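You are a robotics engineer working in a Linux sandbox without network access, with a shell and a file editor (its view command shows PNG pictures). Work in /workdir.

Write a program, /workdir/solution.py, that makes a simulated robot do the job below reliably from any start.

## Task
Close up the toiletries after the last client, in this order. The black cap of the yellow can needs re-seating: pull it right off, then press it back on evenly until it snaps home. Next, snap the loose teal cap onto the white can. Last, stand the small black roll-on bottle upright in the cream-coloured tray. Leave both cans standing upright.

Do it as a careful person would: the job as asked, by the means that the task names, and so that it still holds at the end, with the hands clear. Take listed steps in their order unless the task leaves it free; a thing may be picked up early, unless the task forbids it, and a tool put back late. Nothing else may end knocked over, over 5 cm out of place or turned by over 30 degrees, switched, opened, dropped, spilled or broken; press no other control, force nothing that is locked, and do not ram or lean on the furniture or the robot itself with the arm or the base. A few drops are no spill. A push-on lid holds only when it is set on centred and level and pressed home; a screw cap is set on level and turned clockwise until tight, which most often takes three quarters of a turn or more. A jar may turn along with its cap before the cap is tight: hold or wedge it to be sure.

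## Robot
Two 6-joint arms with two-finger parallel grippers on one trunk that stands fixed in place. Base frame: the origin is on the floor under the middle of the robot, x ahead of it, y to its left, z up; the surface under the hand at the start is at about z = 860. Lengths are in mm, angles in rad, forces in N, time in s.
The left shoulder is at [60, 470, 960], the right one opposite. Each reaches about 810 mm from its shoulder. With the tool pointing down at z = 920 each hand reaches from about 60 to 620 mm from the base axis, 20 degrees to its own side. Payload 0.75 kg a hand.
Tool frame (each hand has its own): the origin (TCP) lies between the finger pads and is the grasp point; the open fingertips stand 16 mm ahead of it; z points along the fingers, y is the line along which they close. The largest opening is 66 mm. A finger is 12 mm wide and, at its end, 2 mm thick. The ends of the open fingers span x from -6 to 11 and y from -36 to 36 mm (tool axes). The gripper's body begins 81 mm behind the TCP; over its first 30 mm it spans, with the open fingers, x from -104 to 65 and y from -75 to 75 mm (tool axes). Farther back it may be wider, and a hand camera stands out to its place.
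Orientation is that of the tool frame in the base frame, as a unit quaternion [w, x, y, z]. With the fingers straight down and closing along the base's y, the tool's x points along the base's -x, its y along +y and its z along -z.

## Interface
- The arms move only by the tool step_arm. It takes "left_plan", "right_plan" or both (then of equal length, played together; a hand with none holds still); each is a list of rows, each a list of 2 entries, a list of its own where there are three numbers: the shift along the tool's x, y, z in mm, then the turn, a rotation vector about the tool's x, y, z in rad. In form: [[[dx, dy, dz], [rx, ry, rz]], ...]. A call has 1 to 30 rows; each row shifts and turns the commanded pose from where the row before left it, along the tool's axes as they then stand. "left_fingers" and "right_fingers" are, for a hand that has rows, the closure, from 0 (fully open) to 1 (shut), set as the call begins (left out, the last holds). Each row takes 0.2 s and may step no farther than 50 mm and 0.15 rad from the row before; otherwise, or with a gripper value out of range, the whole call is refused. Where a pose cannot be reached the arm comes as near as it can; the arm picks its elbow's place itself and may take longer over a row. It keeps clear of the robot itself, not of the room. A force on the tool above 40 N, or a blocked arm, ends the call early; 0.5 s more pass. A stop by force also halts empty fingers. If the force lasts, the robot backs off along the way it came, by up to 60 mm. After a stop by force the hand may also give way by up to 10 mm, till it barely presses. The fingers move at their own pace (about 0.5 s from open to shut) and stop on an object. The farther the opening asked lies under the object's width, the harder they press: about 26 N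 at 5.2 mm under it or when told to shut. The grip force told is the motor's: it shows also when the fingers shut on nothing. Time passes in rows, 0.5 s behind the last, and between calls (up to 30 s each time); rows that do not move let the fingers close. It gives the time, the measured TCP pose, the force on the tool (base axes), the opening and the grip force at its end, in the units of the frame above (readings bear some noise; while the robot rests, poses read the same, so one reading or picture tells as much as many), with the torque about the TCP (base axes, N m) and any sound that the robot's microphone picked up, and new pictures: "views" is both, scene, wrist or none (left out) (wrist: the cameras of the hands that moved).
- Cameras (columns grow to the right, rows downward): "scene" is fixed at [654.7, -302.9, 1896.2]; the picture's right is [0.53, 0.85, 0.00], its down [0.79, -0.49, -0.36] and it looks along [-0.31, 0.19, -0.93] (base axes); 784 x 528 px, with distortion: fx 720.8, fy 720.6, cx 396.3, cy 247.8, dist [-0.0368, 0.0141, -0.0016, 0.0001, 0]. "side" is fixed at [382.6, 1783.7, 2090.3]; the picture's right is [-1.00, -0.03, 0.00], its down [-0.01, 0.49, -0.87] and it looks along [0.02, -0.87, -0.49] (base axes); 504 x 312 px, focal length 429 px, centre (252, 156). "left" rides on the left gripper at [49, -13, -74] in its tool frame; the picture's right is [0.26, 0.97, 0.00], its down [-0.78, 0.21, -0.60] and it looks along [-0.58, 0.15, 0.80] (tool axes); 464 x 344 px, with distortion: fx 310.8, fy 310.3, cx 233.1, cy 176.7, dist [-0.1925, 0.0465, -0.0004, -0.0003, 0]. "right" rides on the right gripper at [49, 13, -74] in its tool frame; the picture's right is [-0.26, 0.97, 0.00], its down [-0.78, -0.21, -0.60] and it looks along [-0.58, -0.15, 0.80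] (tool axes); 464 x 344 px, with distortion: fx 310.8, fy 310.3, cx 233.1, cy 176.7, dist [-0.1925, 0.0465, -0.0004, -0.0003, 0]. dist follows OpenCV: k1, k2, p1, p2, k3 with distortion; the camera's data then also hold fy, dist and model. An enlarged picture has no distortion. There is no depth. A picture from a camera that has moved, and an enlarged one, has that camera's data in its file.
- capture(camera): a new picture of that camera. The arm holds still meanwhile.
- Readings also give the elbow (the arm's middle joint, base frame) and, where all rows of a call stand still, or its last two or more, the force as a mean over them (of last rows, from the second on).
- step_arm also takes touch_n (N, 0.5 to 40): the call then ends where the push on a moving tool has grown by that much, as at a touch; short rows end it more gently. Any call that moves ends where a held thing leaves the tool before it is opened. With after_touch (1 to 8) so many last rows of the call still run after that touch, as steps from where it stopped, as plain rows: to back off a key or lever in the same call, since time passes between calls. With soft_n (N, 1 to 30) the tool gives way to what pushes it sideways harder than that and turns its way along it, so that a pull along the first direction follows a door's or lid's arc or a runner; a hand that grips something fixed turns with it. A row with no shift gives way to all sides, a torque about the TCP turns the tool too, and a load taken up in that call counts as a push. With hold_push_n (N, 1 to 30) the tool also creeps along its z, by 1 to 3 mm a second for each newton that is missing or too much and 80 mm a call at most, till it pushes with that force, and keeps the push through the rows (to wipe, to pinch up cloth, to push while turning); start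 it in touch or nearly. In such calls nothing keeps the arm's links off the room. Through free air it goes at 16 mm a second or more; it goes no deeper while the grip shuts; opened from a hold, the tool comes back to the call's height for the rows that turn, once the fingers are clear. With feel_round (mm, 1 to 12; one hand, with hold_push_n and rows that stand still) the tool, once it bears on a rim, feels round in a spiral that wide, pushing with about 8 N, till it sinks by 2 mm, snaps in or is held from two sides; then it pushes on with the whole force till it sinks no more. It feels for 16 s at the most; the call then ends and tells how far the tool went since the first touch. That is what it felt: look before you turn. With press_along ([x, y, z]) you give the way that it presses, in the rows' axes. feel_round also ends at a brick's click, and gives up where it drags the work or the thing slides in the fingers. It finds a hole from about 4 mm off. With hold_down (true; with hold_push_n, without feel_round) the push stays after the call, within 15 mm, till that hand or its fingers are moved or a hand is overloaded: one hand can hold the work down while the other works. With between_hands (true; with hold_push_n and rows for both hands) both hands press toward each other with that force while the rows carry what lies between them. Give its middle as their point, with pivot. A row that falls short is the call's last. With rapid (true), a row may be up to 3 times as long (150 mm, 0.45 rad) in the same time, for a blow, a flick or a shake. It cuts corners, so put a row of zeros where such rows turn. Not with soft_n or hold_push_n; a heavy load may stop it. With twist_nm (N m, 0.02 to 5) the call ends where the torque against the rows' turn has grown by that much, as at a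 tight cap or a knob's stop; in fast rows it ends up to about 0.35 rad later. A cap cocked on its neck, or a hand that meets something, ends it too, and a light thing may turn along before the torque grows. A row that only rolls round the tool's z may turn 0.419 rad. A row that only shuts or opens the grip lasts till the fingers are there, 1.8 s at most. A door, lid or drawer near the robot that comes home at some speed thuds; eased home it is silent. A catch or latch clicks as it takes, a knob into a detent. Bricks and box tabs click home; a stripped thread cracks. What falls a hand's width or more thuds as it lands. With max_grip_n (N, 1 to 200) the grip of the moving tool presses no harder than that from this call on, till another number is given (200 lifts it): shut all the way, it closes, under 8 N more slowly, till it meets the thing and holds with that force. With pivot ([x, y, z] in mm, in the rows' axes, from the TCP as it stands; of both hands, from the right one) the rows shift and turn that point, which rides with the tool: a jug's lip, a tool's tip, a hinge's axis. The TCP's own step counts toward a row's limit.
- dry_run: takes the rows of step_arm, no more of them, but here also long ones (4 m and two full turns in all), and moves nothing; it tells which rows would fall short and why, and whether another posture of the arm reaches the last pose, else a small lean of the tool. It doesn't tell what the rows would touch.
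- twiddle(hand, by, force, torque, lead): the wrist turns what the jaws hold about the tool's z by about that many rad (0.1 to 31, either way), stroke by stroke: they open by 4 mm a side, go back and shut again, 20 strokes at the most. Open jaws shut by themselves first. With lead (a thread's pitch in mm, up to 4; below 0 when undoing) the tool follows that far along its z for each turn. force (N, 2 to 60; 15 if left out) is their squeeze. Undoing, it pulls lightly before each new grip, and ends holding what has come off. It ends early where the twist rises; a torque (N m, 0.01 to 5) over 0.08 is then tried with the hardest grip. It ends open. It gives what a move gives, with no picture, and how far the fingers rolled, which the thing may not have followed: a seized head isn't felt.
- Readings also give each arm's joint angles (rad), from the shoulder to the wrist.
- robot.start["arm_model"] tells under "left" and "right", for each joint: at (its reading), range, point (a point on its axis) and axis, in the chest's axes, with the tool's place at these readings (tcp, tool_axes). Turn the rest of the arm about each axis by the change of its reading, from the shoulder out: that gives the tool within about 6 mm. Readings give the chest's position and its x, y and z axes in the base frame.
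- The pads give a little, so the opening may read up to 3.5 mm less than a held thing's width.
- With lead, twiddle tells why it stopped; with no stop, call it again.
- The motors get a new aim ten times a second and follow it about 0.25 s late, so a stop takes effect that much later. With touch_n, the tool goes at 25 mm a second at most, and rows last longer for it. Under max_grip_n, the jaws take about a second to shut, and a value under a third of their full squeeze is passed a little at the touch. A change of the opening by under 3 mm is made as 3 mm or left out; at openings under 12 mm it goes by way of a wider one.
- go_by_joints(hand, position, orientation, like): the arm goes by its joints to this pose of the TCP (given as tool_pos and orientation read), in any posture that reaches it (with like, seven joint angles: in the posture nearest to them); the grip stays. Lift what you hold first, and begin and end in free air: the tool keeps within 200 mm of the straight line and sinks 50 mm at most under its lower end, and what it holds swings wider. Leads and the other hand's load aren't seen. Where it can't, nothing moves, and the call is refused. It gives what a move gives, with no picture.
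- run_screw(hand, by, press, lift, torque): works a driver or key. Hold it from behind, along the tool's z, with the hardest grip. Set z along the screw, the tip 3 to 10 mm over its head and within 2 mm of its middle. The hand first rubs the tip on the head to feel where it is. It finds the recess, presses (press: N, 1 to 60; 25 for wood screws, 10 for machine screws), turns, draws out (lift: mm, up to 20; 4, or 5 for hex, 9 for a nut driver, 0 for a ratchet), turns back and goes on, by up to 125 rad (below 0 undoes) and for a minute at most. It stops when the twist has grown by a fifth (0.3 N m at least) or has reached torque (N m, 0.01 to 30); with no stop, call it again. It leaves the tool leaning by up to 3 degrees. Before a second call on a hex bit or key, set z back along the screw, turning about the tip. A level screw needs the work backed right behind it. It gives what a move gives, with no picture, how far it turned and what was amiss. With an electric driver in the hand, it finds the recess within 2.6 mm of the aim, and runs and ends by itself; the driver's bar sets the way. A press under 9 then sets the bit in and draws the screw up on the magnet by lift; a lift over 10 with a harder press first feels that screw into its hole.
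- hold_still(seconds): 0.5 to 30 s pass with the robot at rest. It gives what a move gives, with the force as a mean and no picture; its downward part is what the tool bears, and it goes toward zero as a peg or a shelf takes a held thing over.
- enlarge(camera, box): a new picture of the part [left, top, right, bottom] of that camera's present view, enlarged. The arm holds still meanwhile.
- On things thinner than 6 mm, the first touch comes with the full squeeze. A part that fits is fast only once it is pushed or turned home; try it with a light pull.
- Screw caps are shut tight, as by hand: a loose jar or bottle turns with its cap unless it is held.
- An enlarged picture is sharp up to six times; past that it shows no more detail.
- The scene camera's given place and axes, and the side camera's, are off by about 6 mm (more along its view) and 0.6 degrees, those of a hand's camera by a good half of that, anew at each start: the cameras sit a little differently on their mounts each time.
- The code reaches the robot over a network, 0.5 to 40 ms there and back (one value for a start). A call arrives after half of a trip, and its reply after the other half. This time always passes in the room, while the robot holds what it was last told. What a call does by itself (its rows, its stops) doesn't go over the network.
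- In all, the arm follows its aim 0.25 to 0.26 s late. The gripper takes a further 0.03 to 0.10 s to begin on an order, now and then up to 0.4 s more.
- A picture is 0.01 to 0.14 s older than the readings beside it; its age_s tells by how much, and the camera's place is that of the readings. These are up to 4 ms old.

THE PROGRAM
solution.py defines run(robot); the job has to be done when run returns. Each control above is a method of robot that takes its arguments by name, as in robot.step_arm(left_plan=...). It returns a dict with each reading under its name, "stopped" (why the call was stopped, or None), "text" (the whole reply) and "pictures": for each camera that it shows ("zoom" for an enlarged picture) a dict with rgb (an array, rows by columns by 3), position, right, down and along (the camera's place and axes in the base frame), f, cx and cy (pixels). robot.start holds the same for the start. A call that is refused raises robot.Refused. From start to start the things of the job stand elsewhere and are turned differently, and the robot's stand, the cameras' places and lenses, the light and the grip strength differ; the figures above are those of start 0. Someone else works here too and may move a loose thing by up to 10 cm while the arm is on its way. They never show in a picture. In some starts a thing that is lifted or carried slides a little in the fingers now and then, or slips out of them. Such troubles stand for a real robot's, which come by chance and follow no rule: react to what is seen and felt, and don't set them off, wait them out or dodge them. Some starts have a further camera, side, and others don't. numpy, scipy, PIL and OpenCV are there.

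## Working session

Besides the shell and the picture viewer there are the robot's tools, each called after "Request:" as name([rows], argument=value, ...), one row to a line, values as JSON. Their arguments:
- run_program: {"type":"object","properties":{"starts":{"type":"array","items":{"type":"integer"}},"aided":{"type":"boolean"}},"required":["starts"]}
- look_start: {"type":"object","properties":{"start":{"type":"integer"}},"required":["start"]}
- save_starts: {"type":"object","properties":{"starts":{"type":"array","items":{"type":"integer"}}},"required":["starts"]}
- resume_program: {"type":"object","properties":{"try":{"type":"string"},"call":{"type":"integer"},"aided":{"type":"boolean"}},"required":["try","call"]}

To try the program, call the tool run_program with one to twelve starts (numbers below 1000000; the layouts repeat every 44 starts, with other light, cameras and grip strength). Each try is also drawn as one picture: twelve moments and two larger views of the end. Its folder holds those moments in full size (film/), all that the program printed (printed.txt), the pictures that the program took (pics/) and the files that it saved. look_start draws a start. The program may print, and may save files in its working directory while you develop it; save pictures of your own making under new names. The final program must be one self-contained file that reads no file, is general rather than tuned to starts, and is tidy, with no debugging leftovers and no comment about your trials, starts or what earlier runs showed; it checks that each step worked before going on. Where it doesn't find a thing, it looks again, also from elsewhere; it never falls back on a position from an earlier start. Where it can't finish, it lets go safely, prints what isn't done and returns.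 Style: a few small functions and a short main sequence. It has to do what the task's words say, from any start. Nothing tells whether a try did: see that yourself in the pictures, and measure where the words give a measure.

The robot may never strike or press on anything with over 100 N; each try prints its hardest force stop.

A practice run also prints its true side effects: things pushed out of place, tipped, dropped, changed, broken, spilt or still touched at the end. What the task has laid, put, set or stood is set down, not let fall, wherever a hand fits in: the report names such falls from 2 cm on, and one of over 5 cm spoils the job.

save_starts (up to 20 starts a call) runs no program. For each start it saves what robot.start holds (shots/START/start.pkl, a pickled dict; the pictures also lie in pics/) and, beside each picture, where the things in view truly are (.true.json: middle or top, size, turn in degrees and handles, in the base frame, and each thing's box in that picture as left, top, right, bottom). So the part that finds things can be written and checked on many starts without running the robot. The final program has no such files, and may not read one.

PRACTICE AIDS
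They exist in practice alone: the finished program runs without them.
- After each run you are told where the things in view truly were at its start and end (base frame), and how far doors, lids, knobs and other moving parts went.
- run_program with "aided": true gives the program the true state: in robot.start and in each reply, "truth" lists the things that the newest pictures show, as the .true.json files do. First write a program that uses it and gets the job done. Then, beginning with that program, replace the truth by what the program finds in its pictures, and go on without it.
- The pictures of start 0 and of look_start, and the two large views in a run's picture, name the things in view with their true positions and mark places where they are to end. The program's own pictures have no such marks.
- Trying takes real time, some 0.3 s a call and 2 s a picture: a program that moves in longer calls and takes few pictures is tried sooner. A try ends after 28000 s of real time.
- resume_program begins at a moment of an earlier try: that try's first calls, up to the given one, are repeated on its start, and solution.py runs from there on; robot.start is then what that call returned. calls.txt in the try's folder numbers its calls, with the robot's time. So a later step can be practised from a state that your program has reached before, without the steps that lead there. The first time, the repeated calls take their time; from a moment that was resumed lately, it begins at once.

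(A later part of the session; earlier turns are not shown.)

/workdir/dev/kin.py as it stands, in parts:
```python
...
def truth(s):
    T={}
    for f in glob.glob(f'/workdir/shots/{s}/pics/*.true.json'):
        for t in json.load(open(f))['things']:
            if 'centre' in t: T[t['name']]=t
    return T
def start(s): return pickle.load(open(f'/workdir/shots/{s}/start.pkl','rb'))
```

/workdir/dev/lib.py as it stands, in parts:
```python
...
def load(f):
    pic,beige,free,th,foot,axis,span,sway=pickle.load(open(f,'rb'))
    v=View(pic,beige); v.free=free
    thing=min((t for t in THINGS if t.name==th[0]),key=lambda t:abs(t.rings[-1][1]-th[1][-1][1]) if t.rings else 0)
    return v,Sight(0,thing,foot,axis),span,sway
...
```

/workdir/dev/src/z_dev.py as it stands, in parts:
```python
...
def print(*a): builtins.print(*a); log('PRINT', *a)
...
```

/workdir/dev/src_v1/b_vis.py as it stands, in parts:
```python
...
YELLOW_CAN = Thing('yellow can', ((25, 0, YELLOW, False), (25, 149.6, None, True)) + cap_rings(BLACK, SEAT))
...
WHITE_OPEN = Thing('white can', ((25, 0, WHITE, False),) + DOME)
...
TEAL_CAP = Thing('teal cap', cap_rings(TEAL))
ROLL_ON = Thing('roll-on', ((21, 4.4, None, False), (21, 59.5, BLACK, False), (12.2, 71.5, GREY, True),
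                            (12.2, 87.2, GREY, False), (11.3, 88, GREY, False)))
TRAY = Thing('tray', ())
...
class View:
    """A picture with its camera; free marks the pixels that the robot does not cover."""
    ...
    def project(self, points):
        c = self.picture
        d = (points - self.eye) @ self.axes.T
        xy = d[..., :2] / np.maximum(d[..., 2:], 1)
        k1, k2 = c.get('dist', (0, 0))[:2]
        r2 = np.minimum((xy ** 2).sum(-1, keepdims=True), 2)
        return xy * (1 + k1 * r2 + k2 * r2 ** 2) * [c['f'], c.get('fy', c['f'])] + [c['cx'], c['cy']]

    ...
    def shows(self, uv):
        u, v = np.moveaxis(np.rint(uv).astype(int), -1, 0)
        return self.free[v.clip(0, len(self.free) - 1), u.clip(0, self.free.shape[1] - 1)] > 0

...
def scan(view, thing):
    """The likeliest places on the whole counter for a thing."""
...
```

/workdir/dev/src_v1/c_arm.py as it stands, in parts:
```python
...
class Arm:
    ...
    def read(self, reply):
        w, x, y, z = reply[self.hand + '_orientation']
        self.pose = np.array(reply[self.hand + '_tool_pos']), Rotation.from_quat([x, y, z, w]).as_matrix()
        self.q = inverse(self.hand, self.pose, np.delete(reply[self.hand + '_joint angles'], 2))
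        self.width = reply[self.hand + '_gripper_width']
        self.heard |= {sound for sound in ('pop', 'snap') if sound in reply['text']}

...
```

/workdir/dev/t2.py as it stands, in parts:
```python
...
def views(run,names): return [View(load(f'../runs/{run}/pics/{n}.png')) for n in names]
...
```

```bash
cd /workdir/dev; cat src/e_job.py; cat src/z_dev.py; cat build.sh; cat src/x3.py; cat t12.py; cat t13.py
```

```text
# ---------------------------------------------------------------- the work cell

class Cell:
    """The arms, where each thing was last seen, and which caps have snapped home."""

    def __init__(self, robot):
        self.robot = robot
        self.arms = {hand: Arm(robot, hand) for hand in SHOULDER}
        self.seen, self.snapped = {}, set()

    def obstacles(self, *but):
        names = [sight.thing.name for sight in but if sight]
        return np.vstack([[[0, 0, 0]], *(surface(sight) for name, sight in self.seen.items() if name not in names)])

    def admit(self, sights):
        for sight in ranked(sights):
            if sight.score > 0.27 and sight.thing.name not in self.seen and all(
                    np.linalg.norm(sight.foot - other.foot) > 35 or TRAY in (sight.thing, other.thing)
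                    for other in self.seen.values()):
                self.seen[sight.thing.name] = sight

    def survey(self):
        """Find all things of the job that stand on the counter."""
        view, self.seen = View(self.robot.capture(camera='scene')['pictures']['scene']), {}
        self.admit(sight for thing in (TRAY, YELLOW_CAN, YELLOW_OPEN, WHITE_CAN, WHITE_OPEN, ROLL_ON) for sight in scan(view, thing))
        for can, cap in ((YELLOW_OPEN, BLACK_CAP), (WHITE_OPEN, TEAL_CAP)):
            if any(sight.thing is can for sight in self.seen.values()):
                self.admit(scan(view, cap))

    def need(self, thing):
        if thing.name not in self.seen:
            raise Trouble(f'the {thing.name} is not to be seen')
        return self.seen[thing.name]


def travel(cell, arm, goal):
    """Go through free air, only as high as need be."""
    def at_height(pose, z):
        pose = moved(pose, UP * (z - pose[0][2]))
        while spare_reach(arm.hand, pose) < 12:
            pose = moved(pose, -10 * heading(bearing(arm.hand, pose[0])))
        return pose

    def margins(z):
        for q in np.linspace(*(inverse(arm.hand, at_height(pose, z)) for pose in (arm.pose, goal)), 12):
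            yield room(forward(arm.hand, q), obstacles, arm.load) - 8
    obstacles = cell.obstacles(arm.load)
    z = choose([(lift / 20, max(arm.pose[0][2], goal[0][2]) + lift) for lift in range(0, 200, 30)], margins)[1]
    for pose in (at_height(arm.pose, z), at_height(goal, z)):
        if min(np.linalg.norm(pose[0] - end[0]) for end in (arm.pose, goal)) > 20:
            arm.jump(pose)
    arm.jump(goal)


def park(cell, arm):
    """Fold an arm in over the robot's base, out of the scene camera's way."""
    yaw = bearing(arm.hand, SHOULDER[OTHER[arm.hand]])
    pose = SHOULDER[arm.hand] + 250 * heading(yaw) + 190 * UP, aim(yaw, np.pi / 2)
    if np.linalg.norm(arm.pose[0] - pose[0]) > 50:
        travel(cell, arm, pose)


def spot(view, sight, span, sway):
    seen = locate(view, sight, span, sway)
    if seen.score < SURE:
        raise Trouble(f'the {sight.thing.name} is not where it was')
    return seen


def close_in(cell, arm, sight, grip):
    """Bring the open hand up to a thing by its camera; gives the thing's place as this arm reckons it."""
    travel(cell, arm, way_in(arm.hand, hold_pose(sight, grip))[0])
    sight, arm.engaged = spot(arm.look(), sight, 45, 0.06), True
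    for stop, span, sway in ((1, 12, 0.01), (2, 7, 0.003)):
        arm.glide(way_in(arm.hand, hold_pose(sight, grip))[stop])
        sight = spot(arm.look(), sight, span, sway)
    return sight


def take(cell, arm, sight, grip):
    sight = close_in(cell, arm, sight, grip)
    arm.settle(hold_pose(sight, grip))
    arm.fingers(1)
    if abs(arm.width - 2 * sight.thing.rings[0][0]) > 8:
        raise Trouble(f'the fingers missed the {sight.thing.name}')
    arm.load = to_tool(arm.pose, sight)
    check_load(arm)
    arm.origin = to_base(arm.pose, arm.load), grip.yaw
    return arm.origin[0]


def check_load(arm):
    """See how the load lies in the fingers now; gives the view with the load blanked out."""
    view, load = arm.look(), to_base(arm.pose, arm.load)
    seen = locate(view, load, 4, 0.02)
    if seen.score < 0.58:
        seen = ranked([seen, locate(view, load, 28, 0.06)])[0]
    if seen.score > SURE:
        arm.load = to_tool(arm.pose, seen)
    view.hide(model(*to_base(arm.pose, arm.load)[1:], view.eye)[0])
    return view


def lift(arm, height):
    """Raise the load by height: a little at first, and on only as it is seen to come along."""
    z = to_base(arm.pose, arm.load).foot[2]
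    arm.aloft = True
    for _ in range(4):
        arm.glide(moved(arm.pose, 18 * UP))
        check_load(arm)
        risen = to_base(arm.pose, arm.load).foot[2] - z
        if risen > 12:
            break
    if height - risen > 8:
        arm.glide(moved(arm.pose, (height - risen) * UP))


def touch_down(arm, pose, depths=(10, 20, 30)):
    """Lower the hand to a pose, and on until something bears its load."""
    arm.glide(moved(pose, 8 * UP), free=False)
    for depth in depths:
        arm.glide(moved(pose, -depth * UP), step=5, free=False)
        if arm.pose[0][2] > pose[0][2] - depth + 5:
            break
    arm.aloft = False
    relax(arm)


def set_down(arm, goal, yaw):
    check_load(arm)
    touch_down(arm, place_pose(arm.load, goal, yaw))


def relax(arm):
    play({arm: [arm.straining(arm.q, 0 * UP)]})


def release(arm):
    relax(arm)
    arm.load = None
    arm.fingers(0)
    arm.engaged = False
    arm.glide(drawn_back(arm.pose))


def shift_can(arm, goal, yaw, height):
    """Carry the held can, low and upright, to stand at a goal."""
    lift(arm, height)
    arm.glide(place_pose(arm.load, raised(goal, height), yaw), free=False)
    set_down(arm, goal, yaw)


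def pull_off(arm, holder):
    """Pull ever harder, while the holder bears down as hard, and lift the cap well clear."""
    start, q, held = arm.pose, arm.q, holder.q
    arm.heard.clear()
    for force in range(3, 37, 3):
        play({arm: [arm.straining(q, force * UP)] * 2, holder: [holder.straining(held, -(force + 3) * UP)] * 2})
        if 'pop' in arm.heard or arm.pose[0][2] > start[0][2] + 15:
            break
    else:
        raise Trouble('the cap does not come off')
    arm.aloft = True
    play({holder: [holder.straining(held, -4 * UP)]})
    arm.glide(moved(start, 60 * UP))


def press(arm, home):
    """Push the cap down ever harder; tells whether it snapped before it went astray."""
    arm.heard.clear()
    arm.glide(home, step=5, free=False)
    q, start = inverse(arm.hand, home, arm.q), arm.pose[0]
    for force in range(3, 34, 3):
        if 'snap' in arm.heard or np.linalg.norm(arm.pose[0] - start) > 5 + force / 8:
            break
        play({arm: [arm.straining(q, -force * UP)] * 2})
    relax(arm)
    return 'snap' in arm.heard


def seat(arm, can, yaw):
    """Bring the held cap down on a can by the hand's camera, and press until it snaps."""
    def pose(up):
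        return place_pose(arm.load, raised(can, SEAT + up), yaw)
    for _ in range(3):
        check_load(arm)
        arm.glide(pose(40))
        for up in (17, 8):
            arm.settle(pose(up), 2.5)
            seen = locate(check_load(arm), can, 6, 0.002)
            can = seen if seen.score > SURE else can
        if press(arm, pose(0)):
            arm.aloft = False
            return
        arm.glide(moved(arm.pose, 35 * UP))
    raise Trouble('the cap does not snap home')


def clear(cell):
    """Put down what the hands hold, and get them out of the way."""
    for arm in sorted(cell.arms.values(), key=lambda arm: -arm.pose[0][2]):
        if arm.aloft and arm.load:
            sight, yaw = arm.origin
            if arm.load.thing in (YELLOW_CAN, WHITE_CAN, WHITE_OPEN):
                shift_can(arm, sight, yaw, 20)
            else:
                travel(cell, arm, place_pose(arm.load, raised(sight, 50), yaw))
                set_down(arm, sight, yaw)
        elif arm.aloft and arm.width > 10:
            touch_down(arm, moved(arm.pose, -8 * UP), range(0, 100, 10))
        arm.aloft = False
        if arm.engaged:
            release(arm)
        park(cell, arm)


# ---------------------------------------------------------------- the job




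def reseat(cell, can, bare, cap):
    """One hand holds the can while the other pulls its cap off and presses it on again."""
    def plan_work(hand, can, beside):
        return plan_best([(cost, (pitch * DEG,)) for cost, height, pitch in CAP_STYLES if height == 25],
                         lambda pitch: plan_grip(hand, raised(can, SEAT), 24, pitch, way_off, cell.obstacles(can), beside))
    value, (hold, grip) = plan_hold(cell, can, plan_work)
    holder, arm = hold.arm, cell.arms[OTHER[hold.arm.hand]]
    home = take(cell, holder, can, hold.grip)
    if hold.shift.any():
        shift_can(holder, home._replace(foot=home.foot + hold.shift), hold.yaw, hold.lift)
    cell.seen[can.thing.name] = there = can._replace(foot=can.foot + hold.shift)
    seen = take(cell, arm, there, grip._replace(height=SEAT + grip.height))
    arm.origin = raised(seen, SEAT)._replace(thing=cap), grip.yaw
    arm.load = to_tool(arm.pose, arm.origin[0])
    pull_off(arm, holder)
    seat(arm, seen._replace(thing=bare), grip.yaw)
    cell.snapped.add(cap)
    release(arm)
    park(cell, arm)
    if hold.shift.any():
        shift_can(holder, home, hold.grip.yaw, hold.lift)
    cell.seen[can.thing.name] = can


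def fit(cell, can, cap):
    """Put a loose cap on a can. The hand first visits the can, since the cap will hide it."""
    value, (arm, pick, place) = plan_transfer(cell, cap, raised(can, SEAT), CAP_STYLES, way_on)
    can = close_in(cell, arm, can, place._replace(height=SEAT + place.height))
    arm.glide(drawn_back(arm.pose))
    arm.engaged = False
    take(cell, arm, cap, pick)
    lift(arm, 40)
    above = hold_pose(raised(can, SEAT), place)
    travel(cell, arm, way_on(arm.hand, above)[0])
    if np.linalg.norm(raised(spot(check_load(arm), can, 20, 0.02), SEAT).foot - raised(can, SEAT).foot) > 25:
        raise Trouble(f'the {can.thing.name} is not where it was')
    arm.glide(moved(above, 75 * UP))
    seat(arm, can, place.yaw)
    cell.snapped.add(cap.thing)


def close_can(cell, closed, bare, cap):
    can = cell.need(closed)
    if can.thing is bare:
        fit(cell, can, cell.need(cap))
    elif cap not in cell.snapped:
        reseat(cell, can, bare, cap)
    else:
        return True


def stow_roll_on(cell):
    bottle, tray = cell.need(ROLL_ON), cell.need(TRAY)
    offset = bottle.foot - tray.foot
    if abs(offset @ tray.axis) < 65 and abs(offset @ np.cross(UP, tray.axis)) < 80:
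        return True
    goal = Sight(1, ROLL_ON, tray.foot + 4 * UP, UP)
    value, (arm, pick, place) = plan_transfer(cell, bottle, goal, BOTTLE_STYLES, way_up)
    seen = take(cell, arm, bottle, pick)
    goal = seen._replace(foot=goal.foot + seen.foot - bottle.foot)
    lift(arm, 70)
    travel(cell, arm, place_pose(arm.load, raised(goal, 70), place.yaw))
    set_down(arm, goal, place.yaw)


STEPS = (('re-seating the black cap', lambda cell: close_can(cell, YELLOW_CAN, YELLOW_OPEN, BLACK_CAP)),
         ('capping the white can', lambda cell: close_can(cell, WHITE_CAN, WHITE_OPEN, TEAL_CAP)),
         ('standing the roll-on in the tray', stow_roll_on))


def run(robot):
    cell, troubles = Cell(robot), 0
    for _ in range(7):
        try:
            clear(cell)
            cell.survey()
            if all(step(cell) for _, step in STEPS):
                return print('done')
        except Trouble as trouble:
            print(trouble)


# ======== dev logging
import builtins, time, traceback, sys
np.set_printoptions(precision=1, suppress=True, linewidth=220)
_F = open('out.txt', 'w'); _N = [0, 0]; _TRUTH = {}; _REC = []
def log(*a): builtins.print(*a, file=_F); _F.flush()
def print(*a): builtins.print(*a); log('PRINT', *a)
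_STD = ('clock', 'left_', 'right_', 'chest', 'left joints', 'right joints')
_NAMES = {'mousse can': 'Y', 'mousse cap': 'Bc', 'dry shampoo can': 'W', 'dry shampoo cap': 'Tc', 'roll on bottle': 'Ro', 'sorting tray': 'Tr'}
def _truth(r):
    o = []
    for t in r.get('truth') or []:
        if t['name'] in _NAMES and 'centre' in t:
            s = f"{_NAMES[t['name']]}({t['centre'][0]:.0f},{t['centre'][1]:.0f},z{t['foot_top_z'][0]:.0f},t{t['tilt']})"
            if _TRUTH.get(t['name']) != s: o.append(s)
            _TRUTH[t['name']] = s
    if o: log('      TRUE', *o)
class _Robot:
    def __init__(s, r): s.r = r; s.start = r.start; s.Refused = r.Refused; _truth(r.start)
    def __getattr__(s, name):
        def call(**kw):
            fr = [f.name for f in traceback.extract_stack()[:-1] if f.name not in ('play', '<module>', 'run', 'call')]
            try: r = getattr(s.r, name)(**kw); _N[0] += 1
            except s.Refused as e: _N[0] += 1; log(f'{_N[0]:3d} REFUSED', name, e); raise
            _REC.append((_N[0], name, fr[-3:], kw, {k: v for k, v in r.items() if k != 'pictures'}))
            if name in ('capture', 'enlarge'):
                if 'heard' in r['text']: log('   (capture)', [l for l in r['text'].split('\n') if 'heard' in l])
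                _truth(r); return r
            hs = [h for h in SHOULDER if h + '_plan' in kw or kw.get('hand') == h]
            x = [l[:200] for l in r['text'].split('\n') if not l.startswith(_STD)]
            log(f"{_N[0]:3d} {'.'.join(fr[-2:])[-22:]:22s} t={r['clock']:.0f}", *[f"{h[0]} {np.array(r[h+'_tool_pos'])} q5={r[h+'_joint angles'][5]:.2f} F={np.array(r[h+'_force']).round()} w={r[h+'_gripper_width']}" for h in hs], *x)
            return r
        return call
_locate = locate
def locate(view, sight, span, sway):
    s = _locate(view, sight, span, sway)
    im = cv2.resize(view.picture['rgb'][:, :, ::-1], None, fx=1.5, fy=1.5)
    cv2.drawContours(im, cv2.findContours(cv2.resize(view.free, None, fx=1.5, fy=1.5), cv2.RETR_LIST, cv2.CHAIN_APPROX_NONE)[0], -1, (255, 128, 0), 1)
    for g, c in ((sight, (0, 0, 255)), (s, (0, 255, 0))):
        for p in view.project(model(g.thing, g.foot, g.axis, view.eye)[0])[::2 if g is sight else 1]: cv2.circle(im, (int(p[0] * 1.5), int(p[1] * 1.5)), 1, c, -1)
    cv2.putText(im, f'{_N[0]} {s.thing.name} {s.score:.2f}', (5, 505), 0, 0.8, (0, 255, 255), 2)
    cv2.imwrite(f'd{_N[1]:02d}.jpg', im)
    import pickle; pickle.dump((view.picture, view.beige, view.free, tuple(sight.thing), sight.foot, sight.axis, span, sway), open(f'v{_N[1]:02d}.pkl', 'wb'))
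    log(f'      SEE d{_N[1]:02d} {s.thing.name} s={s.score:.2f} top={s.foot + s.axis * (s.thing.rings[-1][1] - 25)} d={s.foot - sight.foot + (s.axis - sight.axis) * (s.thing.rings[-1][1] - 25)} tilt={s.axis[:2] / DEG}'); _N[1] += 1
    return s
_survey = Cell.survey
def _s(self, *a, **k):
    try: return _survey(self, *a, **k)
    finally: log('   SURVEY', *[f'{n}{"*" if len(s.thing.rings) == 5 and s.thing.rings[-1][1] > 190 else ""} {s.foot[:2].round()} {s.score:.2f} |' for n, s in self.seen.items()])
Cell.survey = _s
_glide = Arm.glide
def _g(self, pose, *a, **k):
    _glide(self, pose, *a, **k); _F.seek(_F.tell() - 1); log(f' e={self.pose[0] - pose[0]} r={np.linalg.norm(turn_vector(self.pose[1].T @ pose[1])) / DEG:.1f}')
Arm.glide = _g
_jump = Arm.jump
def _j(self, pose, *a, **k):
    _jump(self, pose, *a, **k); _F.seek(_F.tell() - 1); log(f' e={self.pose[0] - pose[0]}')
Arm.jump = _j
def _fmt(x):
    if isinstance(x, Grip): return f'h{x.height:.0f}/y{x.yaw / DEG:.0f}/p{x.pitch / DEG:.0f}'
    if isinstance(x, Arm): return x.hand
    if isinstance(x, tuple): return '(' + ' '.join(map(_fmt, x)) + ')'
    return f'{x:.1f}' if isinstance(x, float) else str(x)
def _logged(f):
    def g(*a, **k):
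        r = f(*a, **k)
        if not any(x.name == 'plan_spot' for x in traceback.extract_stack()): log('   PLAN', f.__name__, _fmt(r))
        return r
    return g
plan_transfer, plan_pull, plan_slide = map(_logged, (plan_transfer, plan_pull, plan_slide))
_run = run
def run(robot):
    t0 = time.process_time()
    try: _run(_Robot(robot))
    except Exception as e:
        log(traceback.format_exc()); builtins.print('CRASH', repr(e))
    import pickle; pickle.dump(_REC, open('rec.pkl', 'wb'))
    log('cpu', round(time.process_time() - t0))
#!/bin/bash
cd /workdir/dev/src; cat a_geo.py b_vis.py c_arm.py d_plan.py e_job.py > ../../solution.py
python3 ../names.py ../../solution.py
if [ "$1" = dev ]; then cat z_dev.py >> ../../solution.py; fi
if [ -n "$2" ]; then cat $2 >> ../../solution.py; fi
cd /tmp; python3 -c "import runpy; runpy.run_path('/workdir/solution.py')" && wc -l /workdir/solution.py

def _run(robot):
    import pickle
    cell = Cell(robot); clear(cell)
    out = {'truth': robot.start.get('truth'), 'zoom': [], 'hand': []}
    r = robot.capture(camera='scene'); view = View(r['pictures']['scene']); out['scene'] = view.picture; out['truth'] = r['truth']
    try: out['side'] = robot.capture(camera='side')['pictures']['side']
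    except robot.Refused as e: print('no side', e)
    done = []
    for thing in (YELLOW_CAN, WHITE_OPEN, ROLL_ON, TEAL_CAP, BLACK_CAP, WHITE_CAN):
        places = []
        for sight in scan(view, thing):
            if len(places) < 2 and all(np.linalg.norm(sight.foot - p) > 35 for p in places):
                places.append(sight.foot); uv = view.project(surface(sight)).mean(0)
                if all(np.linalg.norm(uv - d) > 25 for d in done):
                    done.append(uv); size = np.array(view.free.shape[::-1]) // 3
                    corner = np.clip(uv - size / 2, 0, 2 * size).astype(int)
                    out['zoom'].append((uv, robot.enlarge(camera='scene', box=np.r_[corner, corner + size].tolist())['pictures']['zoom']))
    for arm in cell.arms.values():
        for swing, radius, pitch in ((10, 260, 90), (10, 380, 70), (55, 380, 70), (55, 260, 90)):
            yaw = swing * DEG * (1 if arm.hand == 'right' else -1)
            arm.jump((SHOULDER[arm.hand] + radius * heading(yaw) + 210 * UP, aim(yaw, pitch * DEG)))
            v = arm.look(); out['hand'].append((arm.hand, v.picture, v.beige, v.free))
        park(cell, arm)
    pickle.dump(out, open('views.pkl', 'wb'))
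exec(open('/workdir/dev/t10.py').read().replace(",'e_job.py'",""))
def shown(cell,can,plan):
    spot=plan_spot(cell,can,plan); v,r=plan(spot); o=''
    if spot is not can:
        w,(a,g1,g2)=plan_slide(cell,can,spot); o=f'(v0 {plan(can)[0]:.0f}; {(spot.foot-can.foot)[:2]} {w:.0f} {a.hand[0]} {g(a.hand,can.foot,g1)})'
    return spot,v,r,o
for s in range(int(sys.argv[1]),44,2):
    cell=mk(s); can=cell.seen['yellow can']; t0=time.time()
    spot,v,(a,h,b,p),o=shown(cell,can,lambda c:plan_pull(cell,c))
    o=f'{s:2d} {time.time()-t0:3.0f}s Y {v:3.0f} {o} {a.hand[0]} {g(a.hand,spot.foot,h)} / {g(b.hand,spot.foot,p)[5:]}'
    can, cap = cell.seen['white can'], cell.seen['teal cap']
    spot,v,(arm,pick,place),o2=shown(cell,can,lambda c:plan_transfer(cell, cap, raised(c,SEAT), CAP_STYLES, way_on))
    o+=f' | T {v:3.0f} {o2} {arm.hand[0]} {g(arm.hand,spot.foot,place)}'
    bottle, tray = cell.seen['roll-on'], cell.seen['tray']; goal = bottle._replace(foot=tray.foot + 4 * UP)
    v,(arm,pick,place)=plan_transfer(cell, bottle, goal, BOTTLE_STYLES, way_up)
    o+=f' | R {v:3.0f} p{pick.pitch/DEG:.0f} {time.time()-t0:3.0f}s'
    print(o,flush=True)
exec(open('/workdir/dev/lib.py').read())
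NM={'yellow can':'mousse can','white can':'dry shampoo can','teal cap':'dry shampoo cap','roll-on':'roll on bottle','black cap':'mousse cap'}
LAB={YELLOW_CAN:'Y*',YELLOW_OPEN:'Yo',WHITE_CAN:'W*',WHITE_OPEN:'Wo',ROLL_ON:'Ro',TEAL_CAP:'Tc',BLACK_CAP:'Bc'}
for f in sorted(glob.glob('runs/022*/views.pkl')):
    o=pickle.load(open(f,'rb')); view=View(o['scene']); from kin import truth
    T=truth(int(re.search(r'start(\d+)',f)[1])); print(f, o['zoom'][0][1]['rgb'].shape, o['zoom'][0][1]['f']/view.picture['f'])
    Z=[(uv,View(p,view.beige)) for uv,p in o['zoom']]
    for thing in LAB:
        places=[]; s=LAB[thing]
        for sight in scan(view,thing):
            if len(places)<2 and all(np.linalg.norm(sight.foot-p)>35 for p in places):
                places.append(sight.foot); uv=view.project(surface(sight)).mean(0); d,z=min(((np.linalg.norm(uv-u),z) for u,z in Z),key=lambda t:t[0])
                if d>40: continue
                a=slide(z,sight,10,np.eye(3)[:2],2); b=refine(z,a,0.003)
                err=np.linalg.norm(sight.foot[:2]-T[NM[thing.name]]['centre'][:2])
                s+=f'  | err {err:3.0f} scan {sight.score:.2f} slide {a.score:.2f} refine {b.score:.2f}'
        print(s)
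```

```bash
cd /workdir; (python3 dev/t12.py 0 > /tmp/p0.txt 2>&1 &) ; python3 dev/t12.py 1 > /tmp/p1.txt 2>&1; sleep 5; sort -n /tmp/p0.txt /tmp/p1.txt; cat dev/lib.py dev/t10.py dev/kin.py | head -80; ls runs | tail -20
```

```text
 0   4s Y  21  l h120 p12 s10 / p42 s20 | T  27  l h25 p42 s0 | R  22 p90   4s
 1   0s Y  24  l h120 p12 s10 / p42 s20 | T  27  l h25 p42 s0 | R  23 p90   1s
 2   6s Y  30 (v0 16; [-90.   0.] 28 r h120 p12 s0) l h100 p12 s10 / p42 s0 | T  27  l h25 p42 s0 | R  23 p80   7s
 3   0s Y  28  r h120 p12 s0 / p42 s0 | T  27  l h25 p42 s0 | R  22 p80   0s
 4   0s Y  30  r h100 p12 s0 / p42 s0 | T  18  l h25 p38 s-30 | R  24 p80   9s
 5   7s Y  20  l h100 p6 s0 / p38 s10 | T  27  l h25 p42 s0 | R  24 p80   7s
 6   0s Y  28  l h100 p12 s0 / p34 s0 | T  27  l h25 p42 s0 | R  21 p80   1s
 7  16s Y  30 (v0 -22; [-90.  30.] 27 r h120 p12 s0) l h100 p12 s-20 / p42 s0 | T  27 (v0 -12; [-180.  -60.] 27 l h120 p6 s0) l h25 p42 s0 | R  23 p80  43s
 8   0s Y  29  r h100 p12 s0 / p42 s10 | T  27  l h25 p42 s0 | R  23 p90   0s
 9  25s Y  30 (v0 4; [-210.   60.] 28 r h120 p12 s0) l h100 p12 s20 / p42 s0 | T  27  l h25 p42 s0 | R  24 p80  25s
10  12s Y  30 (v0 6; [-90.  30.] 28 r h120 p12 s0) r h100 p12 s-10 / p42 s0 | T  27  l h25 p42 s0 | R  23 p80  13s
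11   0s Y  29  l h100 p6 s0 / p42 s0 | T  27  l h25 p42 s0 | R  23 p80   0s
12   5s Y  30 (v0 5; [-120.  -30.] 30 r h100 p12 s0) l h100 p12 s-10 / p42 s0 | T  22  l h25 p38 s0 | R  22 p80   6s
13  16s Y  30 (v0 4; [-60. -60.] 23 r h120 p12 s30) r h100 p12 s-10 / p42 s0 | T  25  l h25 p42 s-30 | R  25 p80  16s
14   0s Y  24  l h100 p12 s30 / p42 s30 | T  27  l h25 p42 s0 | R  24 p80   1s
15   0s Y  26  l h100 p12 s20 / p42 s30 | T  27  l h25 p42 s0 | R  21 p90   1s
16   0s Y  27  l h100 p12 s20 / p42 s20 | T  27  l h25 p42 s0 | R  22 p80   1s
17   1s Y  25  l h100 p12 s-10 / p34 s0 | T  27  l h25 p42 s0 | R  13 p60   1s
18   0s Y  26  l h100 p6 s20 / p42 s20 | T  27 (v0 15; [-30.  30.] 25 l h120 p12 s-20) l h25 p42 s0 | R  22 p80  16s
19   0s Y  30  l h100 p12 s10 / p42 s0 | T  27  l h25 p42 s0 | R  22 p90   0s
20  17s Y  28 (v0 -27; [-90.  30.] 5 l h100 p12 s30) r h100 p12 s10 / p42 s0 | T  23  l h25 p38 s0 | R  18 p60  17s
21  18s Y  30 (v0 4; [-180.    0.] 26 r h120 p18 s10) l h100 p12 s0 / p42 s0 | T  28  r h25 p42 s-10 | R  22 p80  18s
22   0s Y  29  l h100 p18 s-20 / p42 s0 | T  27  l h25 p42 s0 | R  17 p80   1s
23  23s Y  21 (v0 -29; [-180.  120.] 21 r h120 p12 s0) l h100 p12 s60 / p42 s50 | T  27  l h25 p42 s0 | R  21 p90  24s
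24   0s Y  29  l h100 p6 s0 / p42 s0 | T  25  l h25 p38 s0 | R  19 p80   1s
25   0s Y  22  l h100 p12 s30 / p42 s30 | T  27  l h25 p42 s0 | R  17 p70   1s
26   0s Y  30  l h100 p12 s10 / p42 s0 | T  27  l h25 p42 s0 | R  24 p80   0s
27   0s Y  30  l h100 p12 s0 / p42 s0 | T  27  l h25 p42 s0 | R  24 p80   0s
28  19s Y   4  l h100 p12 s0 / p42 s20 | T  27  l h25 p42 s0 | R  23 p80  19s
29   0s Y  30  l h100 p12 s-10 / p42 s0 | T  27  l h25 p42 s0 | R  24 p80   0s
30   1s Y  30 (v0 22; [-30.   0.] 30 r h100 p12 s0) r h100 p12 s0 / p42 s0 | T  27  l h25 p42 s-10 | R  23 p90   1s
31   1s Y  21  l h100 p18 s20 / p30 s20 | T  27  l h25 p42 s0 | R  20 p90   1s
32  21s Y  27 (v0 15; [-60.  30.] 27 r h120 p12 s0) l h120 p12 s10 / p42 s10 | T  27  l h25 p42 s0 | R  24 p80  21s
33   8s Y  30 (v0 4; [-60. -60.] 23 r h120 p18 s20) l h100 p12 s10 / p42 s0 | T  25  l h25 p42 s-30 | R  23 p90   9s
34  19s Y  28 (v0 1; [-150.    0.] 26 r h120 p12 s10) r h120 p12 s0 / p42 s0 | T  27  l h25 p42 s0 | R  25 p80  19s
35  10s Y  29 (v0 -24; [-60.  90.] 28 r h120 p12 s0) l h100 p12 s-10 / p38 s0 | T  27 (v0 10; [-30.  30.] 27 l h120 p12 s-10) l h25 p42 s0 | R  22 p90  21s
36  22s Y  30 (v0 -34; [-180.  120.] 27 r h120 p18 s0) l h100 p12 s0 / p42 s0 | T  25  l h25 p42 s0 | R  24 p80  22s
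37  13s Y  28 (v0 -3; [-90.   0.] 27 r h100 p6 s-10) r h100 p12 s0 / p34 s0 | T  26  l h25 p42 s0 | R  17 p70  13s
38   0s Y  29  l h100 p18 s10 / p42 s0 | T  27  l h25 p42 s0 | R  23 p80   0s
39   6s Y  30 (v0 9; [-60.   0.] 28 r h120 p12 s0) l h100 p12 s0 / p42 s0 | T  27  l h25 p42 s0 | R  24 p80   6s
40  16s Y  27 (v0 15; [-30. -60.] 27 r h120 p12 s0) l h100 p12 s20 / p42 s20 | T  27  l h25 p42 s0 | R  23 p80  17s
41  18s Y  17  l h100 p12 s-40 / p38 s0 | T  27  l h25 p42 s0 | R  25 p80  18s
42  19s Y  15 (v0 5; [-30.   0.] 23 r h120 p12 s0) l h120 p12 s30 / p42 s30 | T  27  l h25 p42 s0 | R  24 p80  19s
43   0s Y  28  l h100 p6 s0 / p42 s10 | T  27  l h25 p42 s0 | R  23 p80   1s
import sys,time,types,pickle,glob,os,re
sys.path.insert(0,'/workdir/dev')
exec(''.join(open('/workdir/dev/src/'+f).read() for f in ('a_geo.py','b_vis.py','c_arm.py','d_plan.py','e_job.py')))
np.set_printoptions(precision=1,suppress=True,linewidth=200)
THINGS=[YELLOW_CAN,YELLOW_OPEN,WHITE_CAN,WHITE_OPEN,BLACK_CAP,TEAL_CAP,ROLL_ON,TRAY]
def load(f):
    pic,beige,free,th,foot,axis,span,sway=pickle.load(open(f,'rb'))
    v=View(pic,beige); v.free=free
    thing=min((t for t in THINGS if t.name==th[0]),key=lambda t:abs(t.rings[-1][1]-th[1][-1][1]) if t.rings else 0)
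    return v,Sight(0,thing,foot,axis),span,sway
def draw(view,sights,txt='',z=1.5):
    im=cv2.resize(view.picture['rgb'][:,:,::-1],None,fx=z,fy=z)
    for g,c in zip(sights,((0,255,0),(0,0,255),(255,0,255),(255,255,0))):
        for p in view.project(model(g.thing,g.foot,g.axis,view.eye)[0]): cv2.circle(im,(int(p[0]*z),int(p[1]*z)),1,c,-1)
    cv2.putText(im,txt,(5,im.shape[0]-10),0,0.5*z,(0,255,255),2); return im
def top(s): return s.foot+s.axis*(s.thing.rings[-1][1]-25)
exec(open('/workdir/dev/lib.py').read())
from kin import truth,start
np.set_printoptions(precision=0,suppress=True,linewidth=200)
FIX={14:{'dry shampoo cap':(440,130)},21:{'dry shampoo cap':(440,130)},20:{'sorting tray':(636,-201)}}
def mk(s):
    T=truth(s); c=Cell.__new__(Cell); c.arms={h:types.SimpleNamespace(hand=h,load=None) for h in SHOULDER}; c.seen={}
    for n,th in (('mousse can',YELLOW_CAN),('dry shampoo can',WHITE_OPEN),('dry shampoo cap',TEAL_CAP),('roll on bottle',ROLL_ON),('sorting tray',TRAY)):
        t=T.get(n) or dict(centre=FIX[s][n],yaw=20)
        c.seen[th.name]=Sight(1,th,np.r_[t['centre'][:2],860.],heading(t['yaw']*DEG) if th is TRAY else UP)
    return c
def g(hand,foot,grip): return f'h{grip.height:.0f} p{grip.pitch/DEG:.0f} s{(grip.yaw-bearing(hand,foot))/DEG:.0f}'
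def rad(s): return [int(np.linalg.norm((s.foot-SHOULDER[h])[:2])) for h in SHOULDER]
import numpy as np, pickle, json, glob
from scipy.spatial.transform import Rotation as Rot
def rv(v): return Rot.from_rotvec(v).as_matrix()
def fk_model(m,q):
    R=np.eye(3); t=np.zeros(3)
    for p,a,q0,qi in zip(m['point'],m['axis'],m['at'],q):
        Ri=rv(np.array(a)*(qi-q0)); p=np.array(p)
        t=t+R@(p-Ri@p); R=R@Ri
    return R@np.array(m['tcp'])+t, R@np.array(m['tool_axes']).T
def truth(s):
    T={}
    for f in glob.glob(f'/workdir/shots/{s}/pics/*.true.json'):
        for t in json.load(open(f))['things']:
            if 'centre' in t: T[t['name']]=t
    return T
def start(s): return pickle.load(open(f'/workdir/shots/{s}/start.pkl','rb'))
016_start6
016_start8
017_start10
017_start11
017_start12
017_start13
017_start15
017_start16
017_start17
017_start18
017_start7
017_start9
018_start17
019_start17
020_start12
022_start20
022_start23
022_start28
022_start42
022_start9
```

```bash
cd /workdir; python3 dev/t13.py; cat > dev/t14.py <<'E'
exec(open('/workdir/dev/lib.py').read())
NM={'yellow can':'mousse can','white can':'dry shampoo can','teal cap':'dry shampoo cap','roll-on':'roll on bottle','tray':'sorting tray'}
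LAB={YELLOW_CAN:'Y*',WHITE_OPEN:'Wo',ROLL_ON:'Ro',TEAL_CAP:'Tc',TRAY:'Tr'}
from kin import truth
for f in sorted(glob.glob('runs/022*/views.pkl')):
    o=pickle.load(open(f,'rb')); T=truth(int(re.search(r'start(\d+)',f)[1])); print(f)
    V=[('side',View(o['side']))] if 'side' in o else []
    for h,p,b,fr in o['hand']:
        v=View(p,b); v.free=fr; V.append((h,v))
    for n,v in V:
        s=f'{n:6s}'
        for thing in LAB:
            if NM[thing.name] not in T: continue
            c=np.r_[T[NM[thing.name]]['centre'][:2],880]; vis=v.shows(v.project(c))
            r=scan(v,thing)
            if not r: s+=' | none'; continue
            s+=f' | {LAB[thing]} {"vis" if vis else "   "} {r[0].score:.2f} e{np.linalg.norm(r[0].foot[:2]-c[:2]):3.0f}'
        print(s)
E
python3 dev/t14.py
```

```text
runs/022_start23/views.pkl (527, 784, 3) 2.948334466349422
Y*  | err   8 scan 0.60 slide 0.54 refine 0.67  | err 223 scan 0.17 slide 0.11 refine 0.37
Yo  | err 229 scan 0.53 slide 0.59 refine 0.75  | err 136 scan 0.25 slide 0.19 refine 0.31
W*  | err  79 scan 0.23 slide 0.17 refine 0.30  | err 473 scan 0.22 slide 0.17 refine 0.25
Wo  | err  13 scan 0.53 slide 0.59 refine 0.75  | err 370 scan 0.26 slide 0.20 refine 0.31
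Ro  | err   4 scan 0.43 slide 0.52 refine 0.64  | err 446 scan 0.25 slide 0.18 refine 0.39
Tc  | err  16 scan 0.62 slide 0.65 refine 0.65  | err 661 scan 0.25 slide 0.22 refine 0.29
Bc  | err  35 scan 0.85 slide 0.50 refine 0.49  | err 241 scan 0.26 slide 0.20 refine 0.60
runs/022_start28/views.pkl (527, 784, 3) 2.972253052164262
Y*  | err   6 scan 0.71 slide 0.74 refine 0.73  | err 330 scan 0.12 slide 0.08 refine 0.27
Yo  | err 100 scan 0.53 slide 0.62 refine 0.78  | err 421 scan 0.21 slide 0.14 refine 0.20
W*  | err 178 scan 0.26 slide 0.17 refine 0.31  | err 412 scan 0.23 slide 0.16 refine 0.25
Wo  | err   6 scan 0.53 slide 0.62 refine 0.78  | err 488 scan 0.22 slide 0.15 refine 0.20
Ro  | err   7 scan 0.43 slide 0.55 refine 0.64  | err 361 scan 0.23 slide 0.16 refine 0.35
Tc  | err   7 scan 0.68 slide 0.68 refine 0.72  | err 658 scan 0.25 slide 0.23 refine 0.30
Bc  | err  23 scan 0.84 slide 0.53 refine 0.54  | err 575 scan 0.25 slide 0.20 refine 0.41
runs/022_start42/views.pkl (527, 784, 3) 2.960351599027492
Y*  | err  12 scan 0.61 slide 0.67 refine 0.74  | err 302 scan 0.20 slide 0.20 refine 0.30
Yo  | err 168 scan 0.42 slide 0.45 refine 0.68  | err 353 scan 0.24 slide 0.20 refine 0.31
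W*  | err 101 scan 0.18 slide 0.16 refine 0.27  | err 150 scan 0.14 slide 0.16 refine 0.74
Wo  | err  13 scan 0.44 slide 0.47 refine 0.68  | err 302 scan 0.24 slide 0.20 refine 0.31
Ro  | err  16 scan 0.67 slide 0.65 refine 0.64  | err 476 scan 0.25 slide 0.20 refine 0.37
Tc  | err  12 scan 0.57 slide 0.63 refine 0.66  | err 285 scan 0.19 slide 0.14 refine 0.49
Bc  | err  42 scan 0.90 slide 0.68 refine 0.49  | err 356 scan 0.31 slide 0.21 refine 0.37
runs/022_start9/views.pkl (527, 784, 3) 2.9517203107658156
Y*  | err   7 scan 0.65 slide 0.69 refine 0.76  | err 303 scan 0.15 slide 0.10 refine 0.38
Yo  | err 167 scan 0.36 slide 0.41 refine 0.73  | err 257 scan 0.23 slide 0.15 refine 0.36
W*  | err 546 scan 0.21 slide 0.13 refine 0.31  | err  52 scan 0.18 slide 0.12 refine 0.33
Wo  | err   8 scan 0.38 slide 0.44 refine 0.73  | err 275 scan 0.24 slide 0.16 refine 0.36
Ro  | err   7 scan 0.40 slide 0.49 refine 0.72  | err 649 scan 0.21 slide 0.13 refine 0.42
Tc  | err   9 scan 0.61 slide 0.64 refine 0.71  | err 810 scan 0.21 slide 0.21 refine 0.44
Bc  | err  17 scan 0.74 slide 0.43 refine 0.52  | err 263 scan 0.20 slide 0.12 refine 0.40
runs/022_start23/views.pkl
side   | Y* vis 0.47 e 15 | Wo vis 0.34 e  7 | Ro vis 0.21 e445 | Tc vis 0.48 e  5 | Tr vis 0.41 e227
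left   | Y*     0.09 e413 | Wo     0.18 e365 | Ro     0.13 e743 | Tc vis 0.38 e 34 | Tr     0.19 e705
left   | Y*     0.07 e426 | Wo     0.22 e397 | Ro     0.12 e960 | Tc     0.09 e238 | Tr     0.13 e720
left   | Y* vis 0.52 e 21 | Wo vis 0.36 e331 | Ro     0.24 e424 | Tc vis 0.40 e 27 | Tr vis 0.26 e298
left   | Y* vis 0.10 e241 | Wo vis 0.37 e 26 | Ro     0.25 e552 | Tc vis 0.47 e 30 | Tr vis 0.31 e 10
right  | Y*     0.09 e102 | Wo     0.25 e360 | Ro vis 0.43 e 14 | Tc     0.26 e660 | Tr     0.20 e389
right  | Y* vis 0.09 e292 | Wo     0.21 e599 | Ro     0.25 e317 | Tc     0.25 e674 | Tr     0.17 e539
right  | Y* vis 0.13 e310 | Wo vis 0.37 e 16 | Ro     0.25 e1030 | Tc vis 0.63 e 22 | Tr     0.17 e355
right  | Y*     0.15 e 37 | Wo vis 0.29 e 29 | Ro vis 0.52 e 16 | Tc vis 0.65 e 36 | Tr     0.39 e 33
runs/022_start28/views.pkl
side   | Y* vis 0.59 e  5 | Wo vis 0.41 e  6 | Ro vis 0.46 e  8 | Tc vis 0.71 e  4 | Tr vis 0.36 e  5
left   | Y*     0.09 e382 | Wo     0.19 e417 | Ro     0.19 e548 | Tc vis 0.69 e  4 | Tr     0.16 e739
left   | Y*     0.07 e445 | Wo     0.20 e453 | Ro     0.14 e779 | Tc     0.09 e464 | Tr     0.12 e498
left   | Y* vis 0.43 e 42 | Wo vis 0.52 e 27 | Ro     0.25 e336 | Tc     0.31 e 19 | Tr vis 0.29 e 45
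left   | Y* vis 0.08 e154 | Wo vis 0.44 e 33 | Ro     0.25 e320 | Tc vis 0.57 e 22 | Tr vis 0.30 e 75
right  | Y*     0.09 e378 | Wo     0.24 e305 | Ro     0.21 e597 | Tc     0.25 e701 | Tr     0.25 e171
right  | Y*     0.09 e382 | Wo     0.24 e546 | Ro     0.22 e594 | Tc     0.26 e706 | Tr     0.22 e170
right  | Y* vis 0.13 e213 | Wo vis 0.38 e  8 | Ro     0.21 e1029 | Tc vis 0.43 e  5 | Tr vis 0.17 e690
right  | Y* vis 0.42 e  7 | Wo vis 0.36 e  9 | Ro vis 0.33 e  7 | Tc vis 0.62 e  5 | Tr     0.21 e274
runs/022_start42/views.pkl
side   | Y* vis 0.22 e  6 | Wo vis 0.23 e158 | Ro vis 0.50 e  5 | Tc vis 0.64 e  4 | Tr vis 0.35 e 45
left   | Y*     0.10 e387 | Wo     0.13 e393 | Ro     0.13 e758 | Tc     0.12 e236 | Tr     0.19 e676
left   | Y*     0.12 e433 | Wo     0.19 e440 | Ro     0.10 e755 | Tc     0.07 e482 | Tr     0.12 e715
left   | Y* vis 0.45 e 16 | Wo vis 0.30 e205 | Ro     0.16 e391 | Tc vis 0.40 e 34 | Tr     0.25 e246
left   | Y* vis 0.10 e161 | Wo vis 0.30 e 19 | Ro vis 0.19 e 76 | Tc vis 0.47 e 32 | Tr vis 0.27 e 27
right  | Y*     0.10 e182 | Wo     0.25 e368 | Ro vis 0.60 e  4 | Tc     0.27 e653 | Tr vis 0.18 e628
right  | Y* vis 0.08 e366 | Wo     0.23 e606 | Ro     0.12 e321 | Tc     0.23 e699 | Tr     0.15 e365
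right  | Y* vis 0.14 e287 | Wo vis 0.40 e 17 | Ro     0.24 e1060 | Tc vis 0.60 e 16 | Tr     0.20 e600
right  | Y* vis 0.51 e 19 | Wo vis 0.39 e 19 | Ro vis 0.62 e 14 | Tc vis 0.60 e 24 | Tr vis 0.32 e  9
runs/022_start9/views.pkl
side   | Y* vis 0.66 e  2 | Wo vis 0.47 e  1 | Ro vis 0.40 e  2 | Tc vis 0.51 e  3 | Tr vis 0.62 e  4
left   | Y*     0.09 e286 | Wo     0.15 e350 | Ro     0.16 e869 | Tc     0.12 e399 | Tr     0.20 e750
left   | Y*     0.10 e352 | Wo     0.23 e399 | Ro     0.10 e1149 | Tc     0.11 e242 | Tr     0.15 e770
left   | Y* vis 0.50 e 18 | Wo vis 0.42 e 16 | Ro     0.22 e578 | Tc vis 0.51 e 22 | Tr     0.29 e341
left   | Y* vis 0.09 e489 | Wo vis 0.39 e 20 | Ro     0.20 e613 | Tc vis 0.54 e 24 | Tr vis 0.28 e 64
right  | Y*     0.10 e418 | Wo     0.25 e427 | Ro vis 0.34 e 17 | Tc     0.27 e677 | Tr vis 0.31 e 11
right  | Y*     0.10 e407 | Wo     0.22 e638 | Ro     0.14 e408 | Tc     0.26 e699 | Tr     0.14 e290
right  | Y* vis 0.14 e166 | Wo vis 0.34 e 30 | Ro     0.24 e1081 | Tc vis 0.55 e 32 | Tr     0.17 e460
right  | Y* vis 0.25 e 45 | Wo vis 0.33 e 46 | Ro     0.18 e682 | Tc vis 0.57 e 51 | Tr vis 0.44 e 29
```

```bash
cd /workdir; cat dev/src/x1.py dev/src/x2.py; grep -h SURVEY runs/01[67]*/out.txt | python3 -c "
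import sys,re,collections
d=collections.defaultdict(list)
for l in sys.stdin:
    for m in re.finditer(r'([a-z\- ]+\*?) \[[^\]]*\] ([\d.]+)',l): d[m[1].strip()].append(float(m[2]))
for k,v in d.items(): print(k,len(v),sorted(v)[:8],max(v))
"; cat dev/lg; grep -h "cpu" runs/017*/out.txt | tr '\n' ' '
```

```text
def run(robot):
    robot=_Robot(robot)
    a=Arm.__new__(Arm); a.robot=robot; a.hand='right'; a.read(robot.start); a.command=a.pose; a.lag=LAG; a.load=None
    a.command=forward('right',a.q-LAG)
    p0,R0=a.pose
    for dz in (10,20,30,45,60,60,30,15):
        a.glide((p0+dz*UP,R0),free=False); robot.capture(camera='right')

def bare_arm(robot, hand, q_lag=None):
    arm = Arm.__new__(Arm); arm.robot, arm.hand, arm.heard = robot, hand, set(); arm.read(robot.start)
    arm.lag, arm.load = LAG, None; arm.command = arm.pose; return arm
def _run(robot):
    hand = min(SHOULDER, key=lambda h: robot.start[h + '_gripper_width']); arm = bare_arm(robot, hand)
    import json
    # last command is unknown: reset it by a tiny go_by_joints
    p, R = arm.pose; x, y, z, w = Rotation.from_matrix(R).as_quat().tolist()
    take_in(robot.go_by_joints(hand=hand, position=p.tolist(), orientation=[w, x, y, z], like=np.insert(arm.q, 2, 0).tolist()), [arm]); arm.command = p, R
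    h = heading(bearing(hand, p))
    robot.capture(camera='scene')
    for up in (3, 8, 14):
        arm.glide((p - 120 * h + 3 * UP, R), step=8, free=False); robot.capture(camera='scene')
        arm.glide((p - 120 * h + up * UP, R), step=8, free=False); robot.capture(camera='scene')
        arm.glide((p + up * UP, R), step=8, free=False); robot.capture(camera='scene')
        arm.glide((p - 4 * UP, R), step=8, free=False); relax(arm); robot.capture(camera='scene')
tray 72 [0.34, 0.38, 0.47, 0.47, 0.47, 0.48, 0.52, 0.53] 0.83
yellow can* 72 [0.47, 0.47, 0.47, 0.47, 0.47, 0.48, 0.49, 0.54] 0.73
roll-on 72 [0.31, 0.32, 0.32, 0.36, 0.39, 0.39, 0.39, 0.43] 0.7
white can 39 [0.32, 0.36, 0.37, 0.37, 0.38, 0.39, 0.43, 0.43] 0.57
teal cap 39 [0.58, 0.58, 0.59, 0.59, 0.59, 0.59, 0.59, 0.6] 0.7
white can* 33 [0.4, 0.41, 0.47, 0.47, 0.47, 0.48, 0.48, 0.48] 0.67
#!/bin/bash
# lg run from to : log between call numbers, without joint noise
awk -v a=$2 -v b=$3 '{ if ($1 ~ /^[0-9]+$/) n=$1; if (n>=a && n<=b) print }' runs/$1/out.txt | sed 's/_[gj]\.//; s/  */ /g; s/\[ /[/g; s/ \]/]/g; s/\. / /g; s/\.\]/]/g' | cut -c1-230
cpu 46 cpu 41 cpu 47 cpu 44 cpu 35 cpu 38 cpu 21 cpu 39 cpu 72 cpu 69 
```

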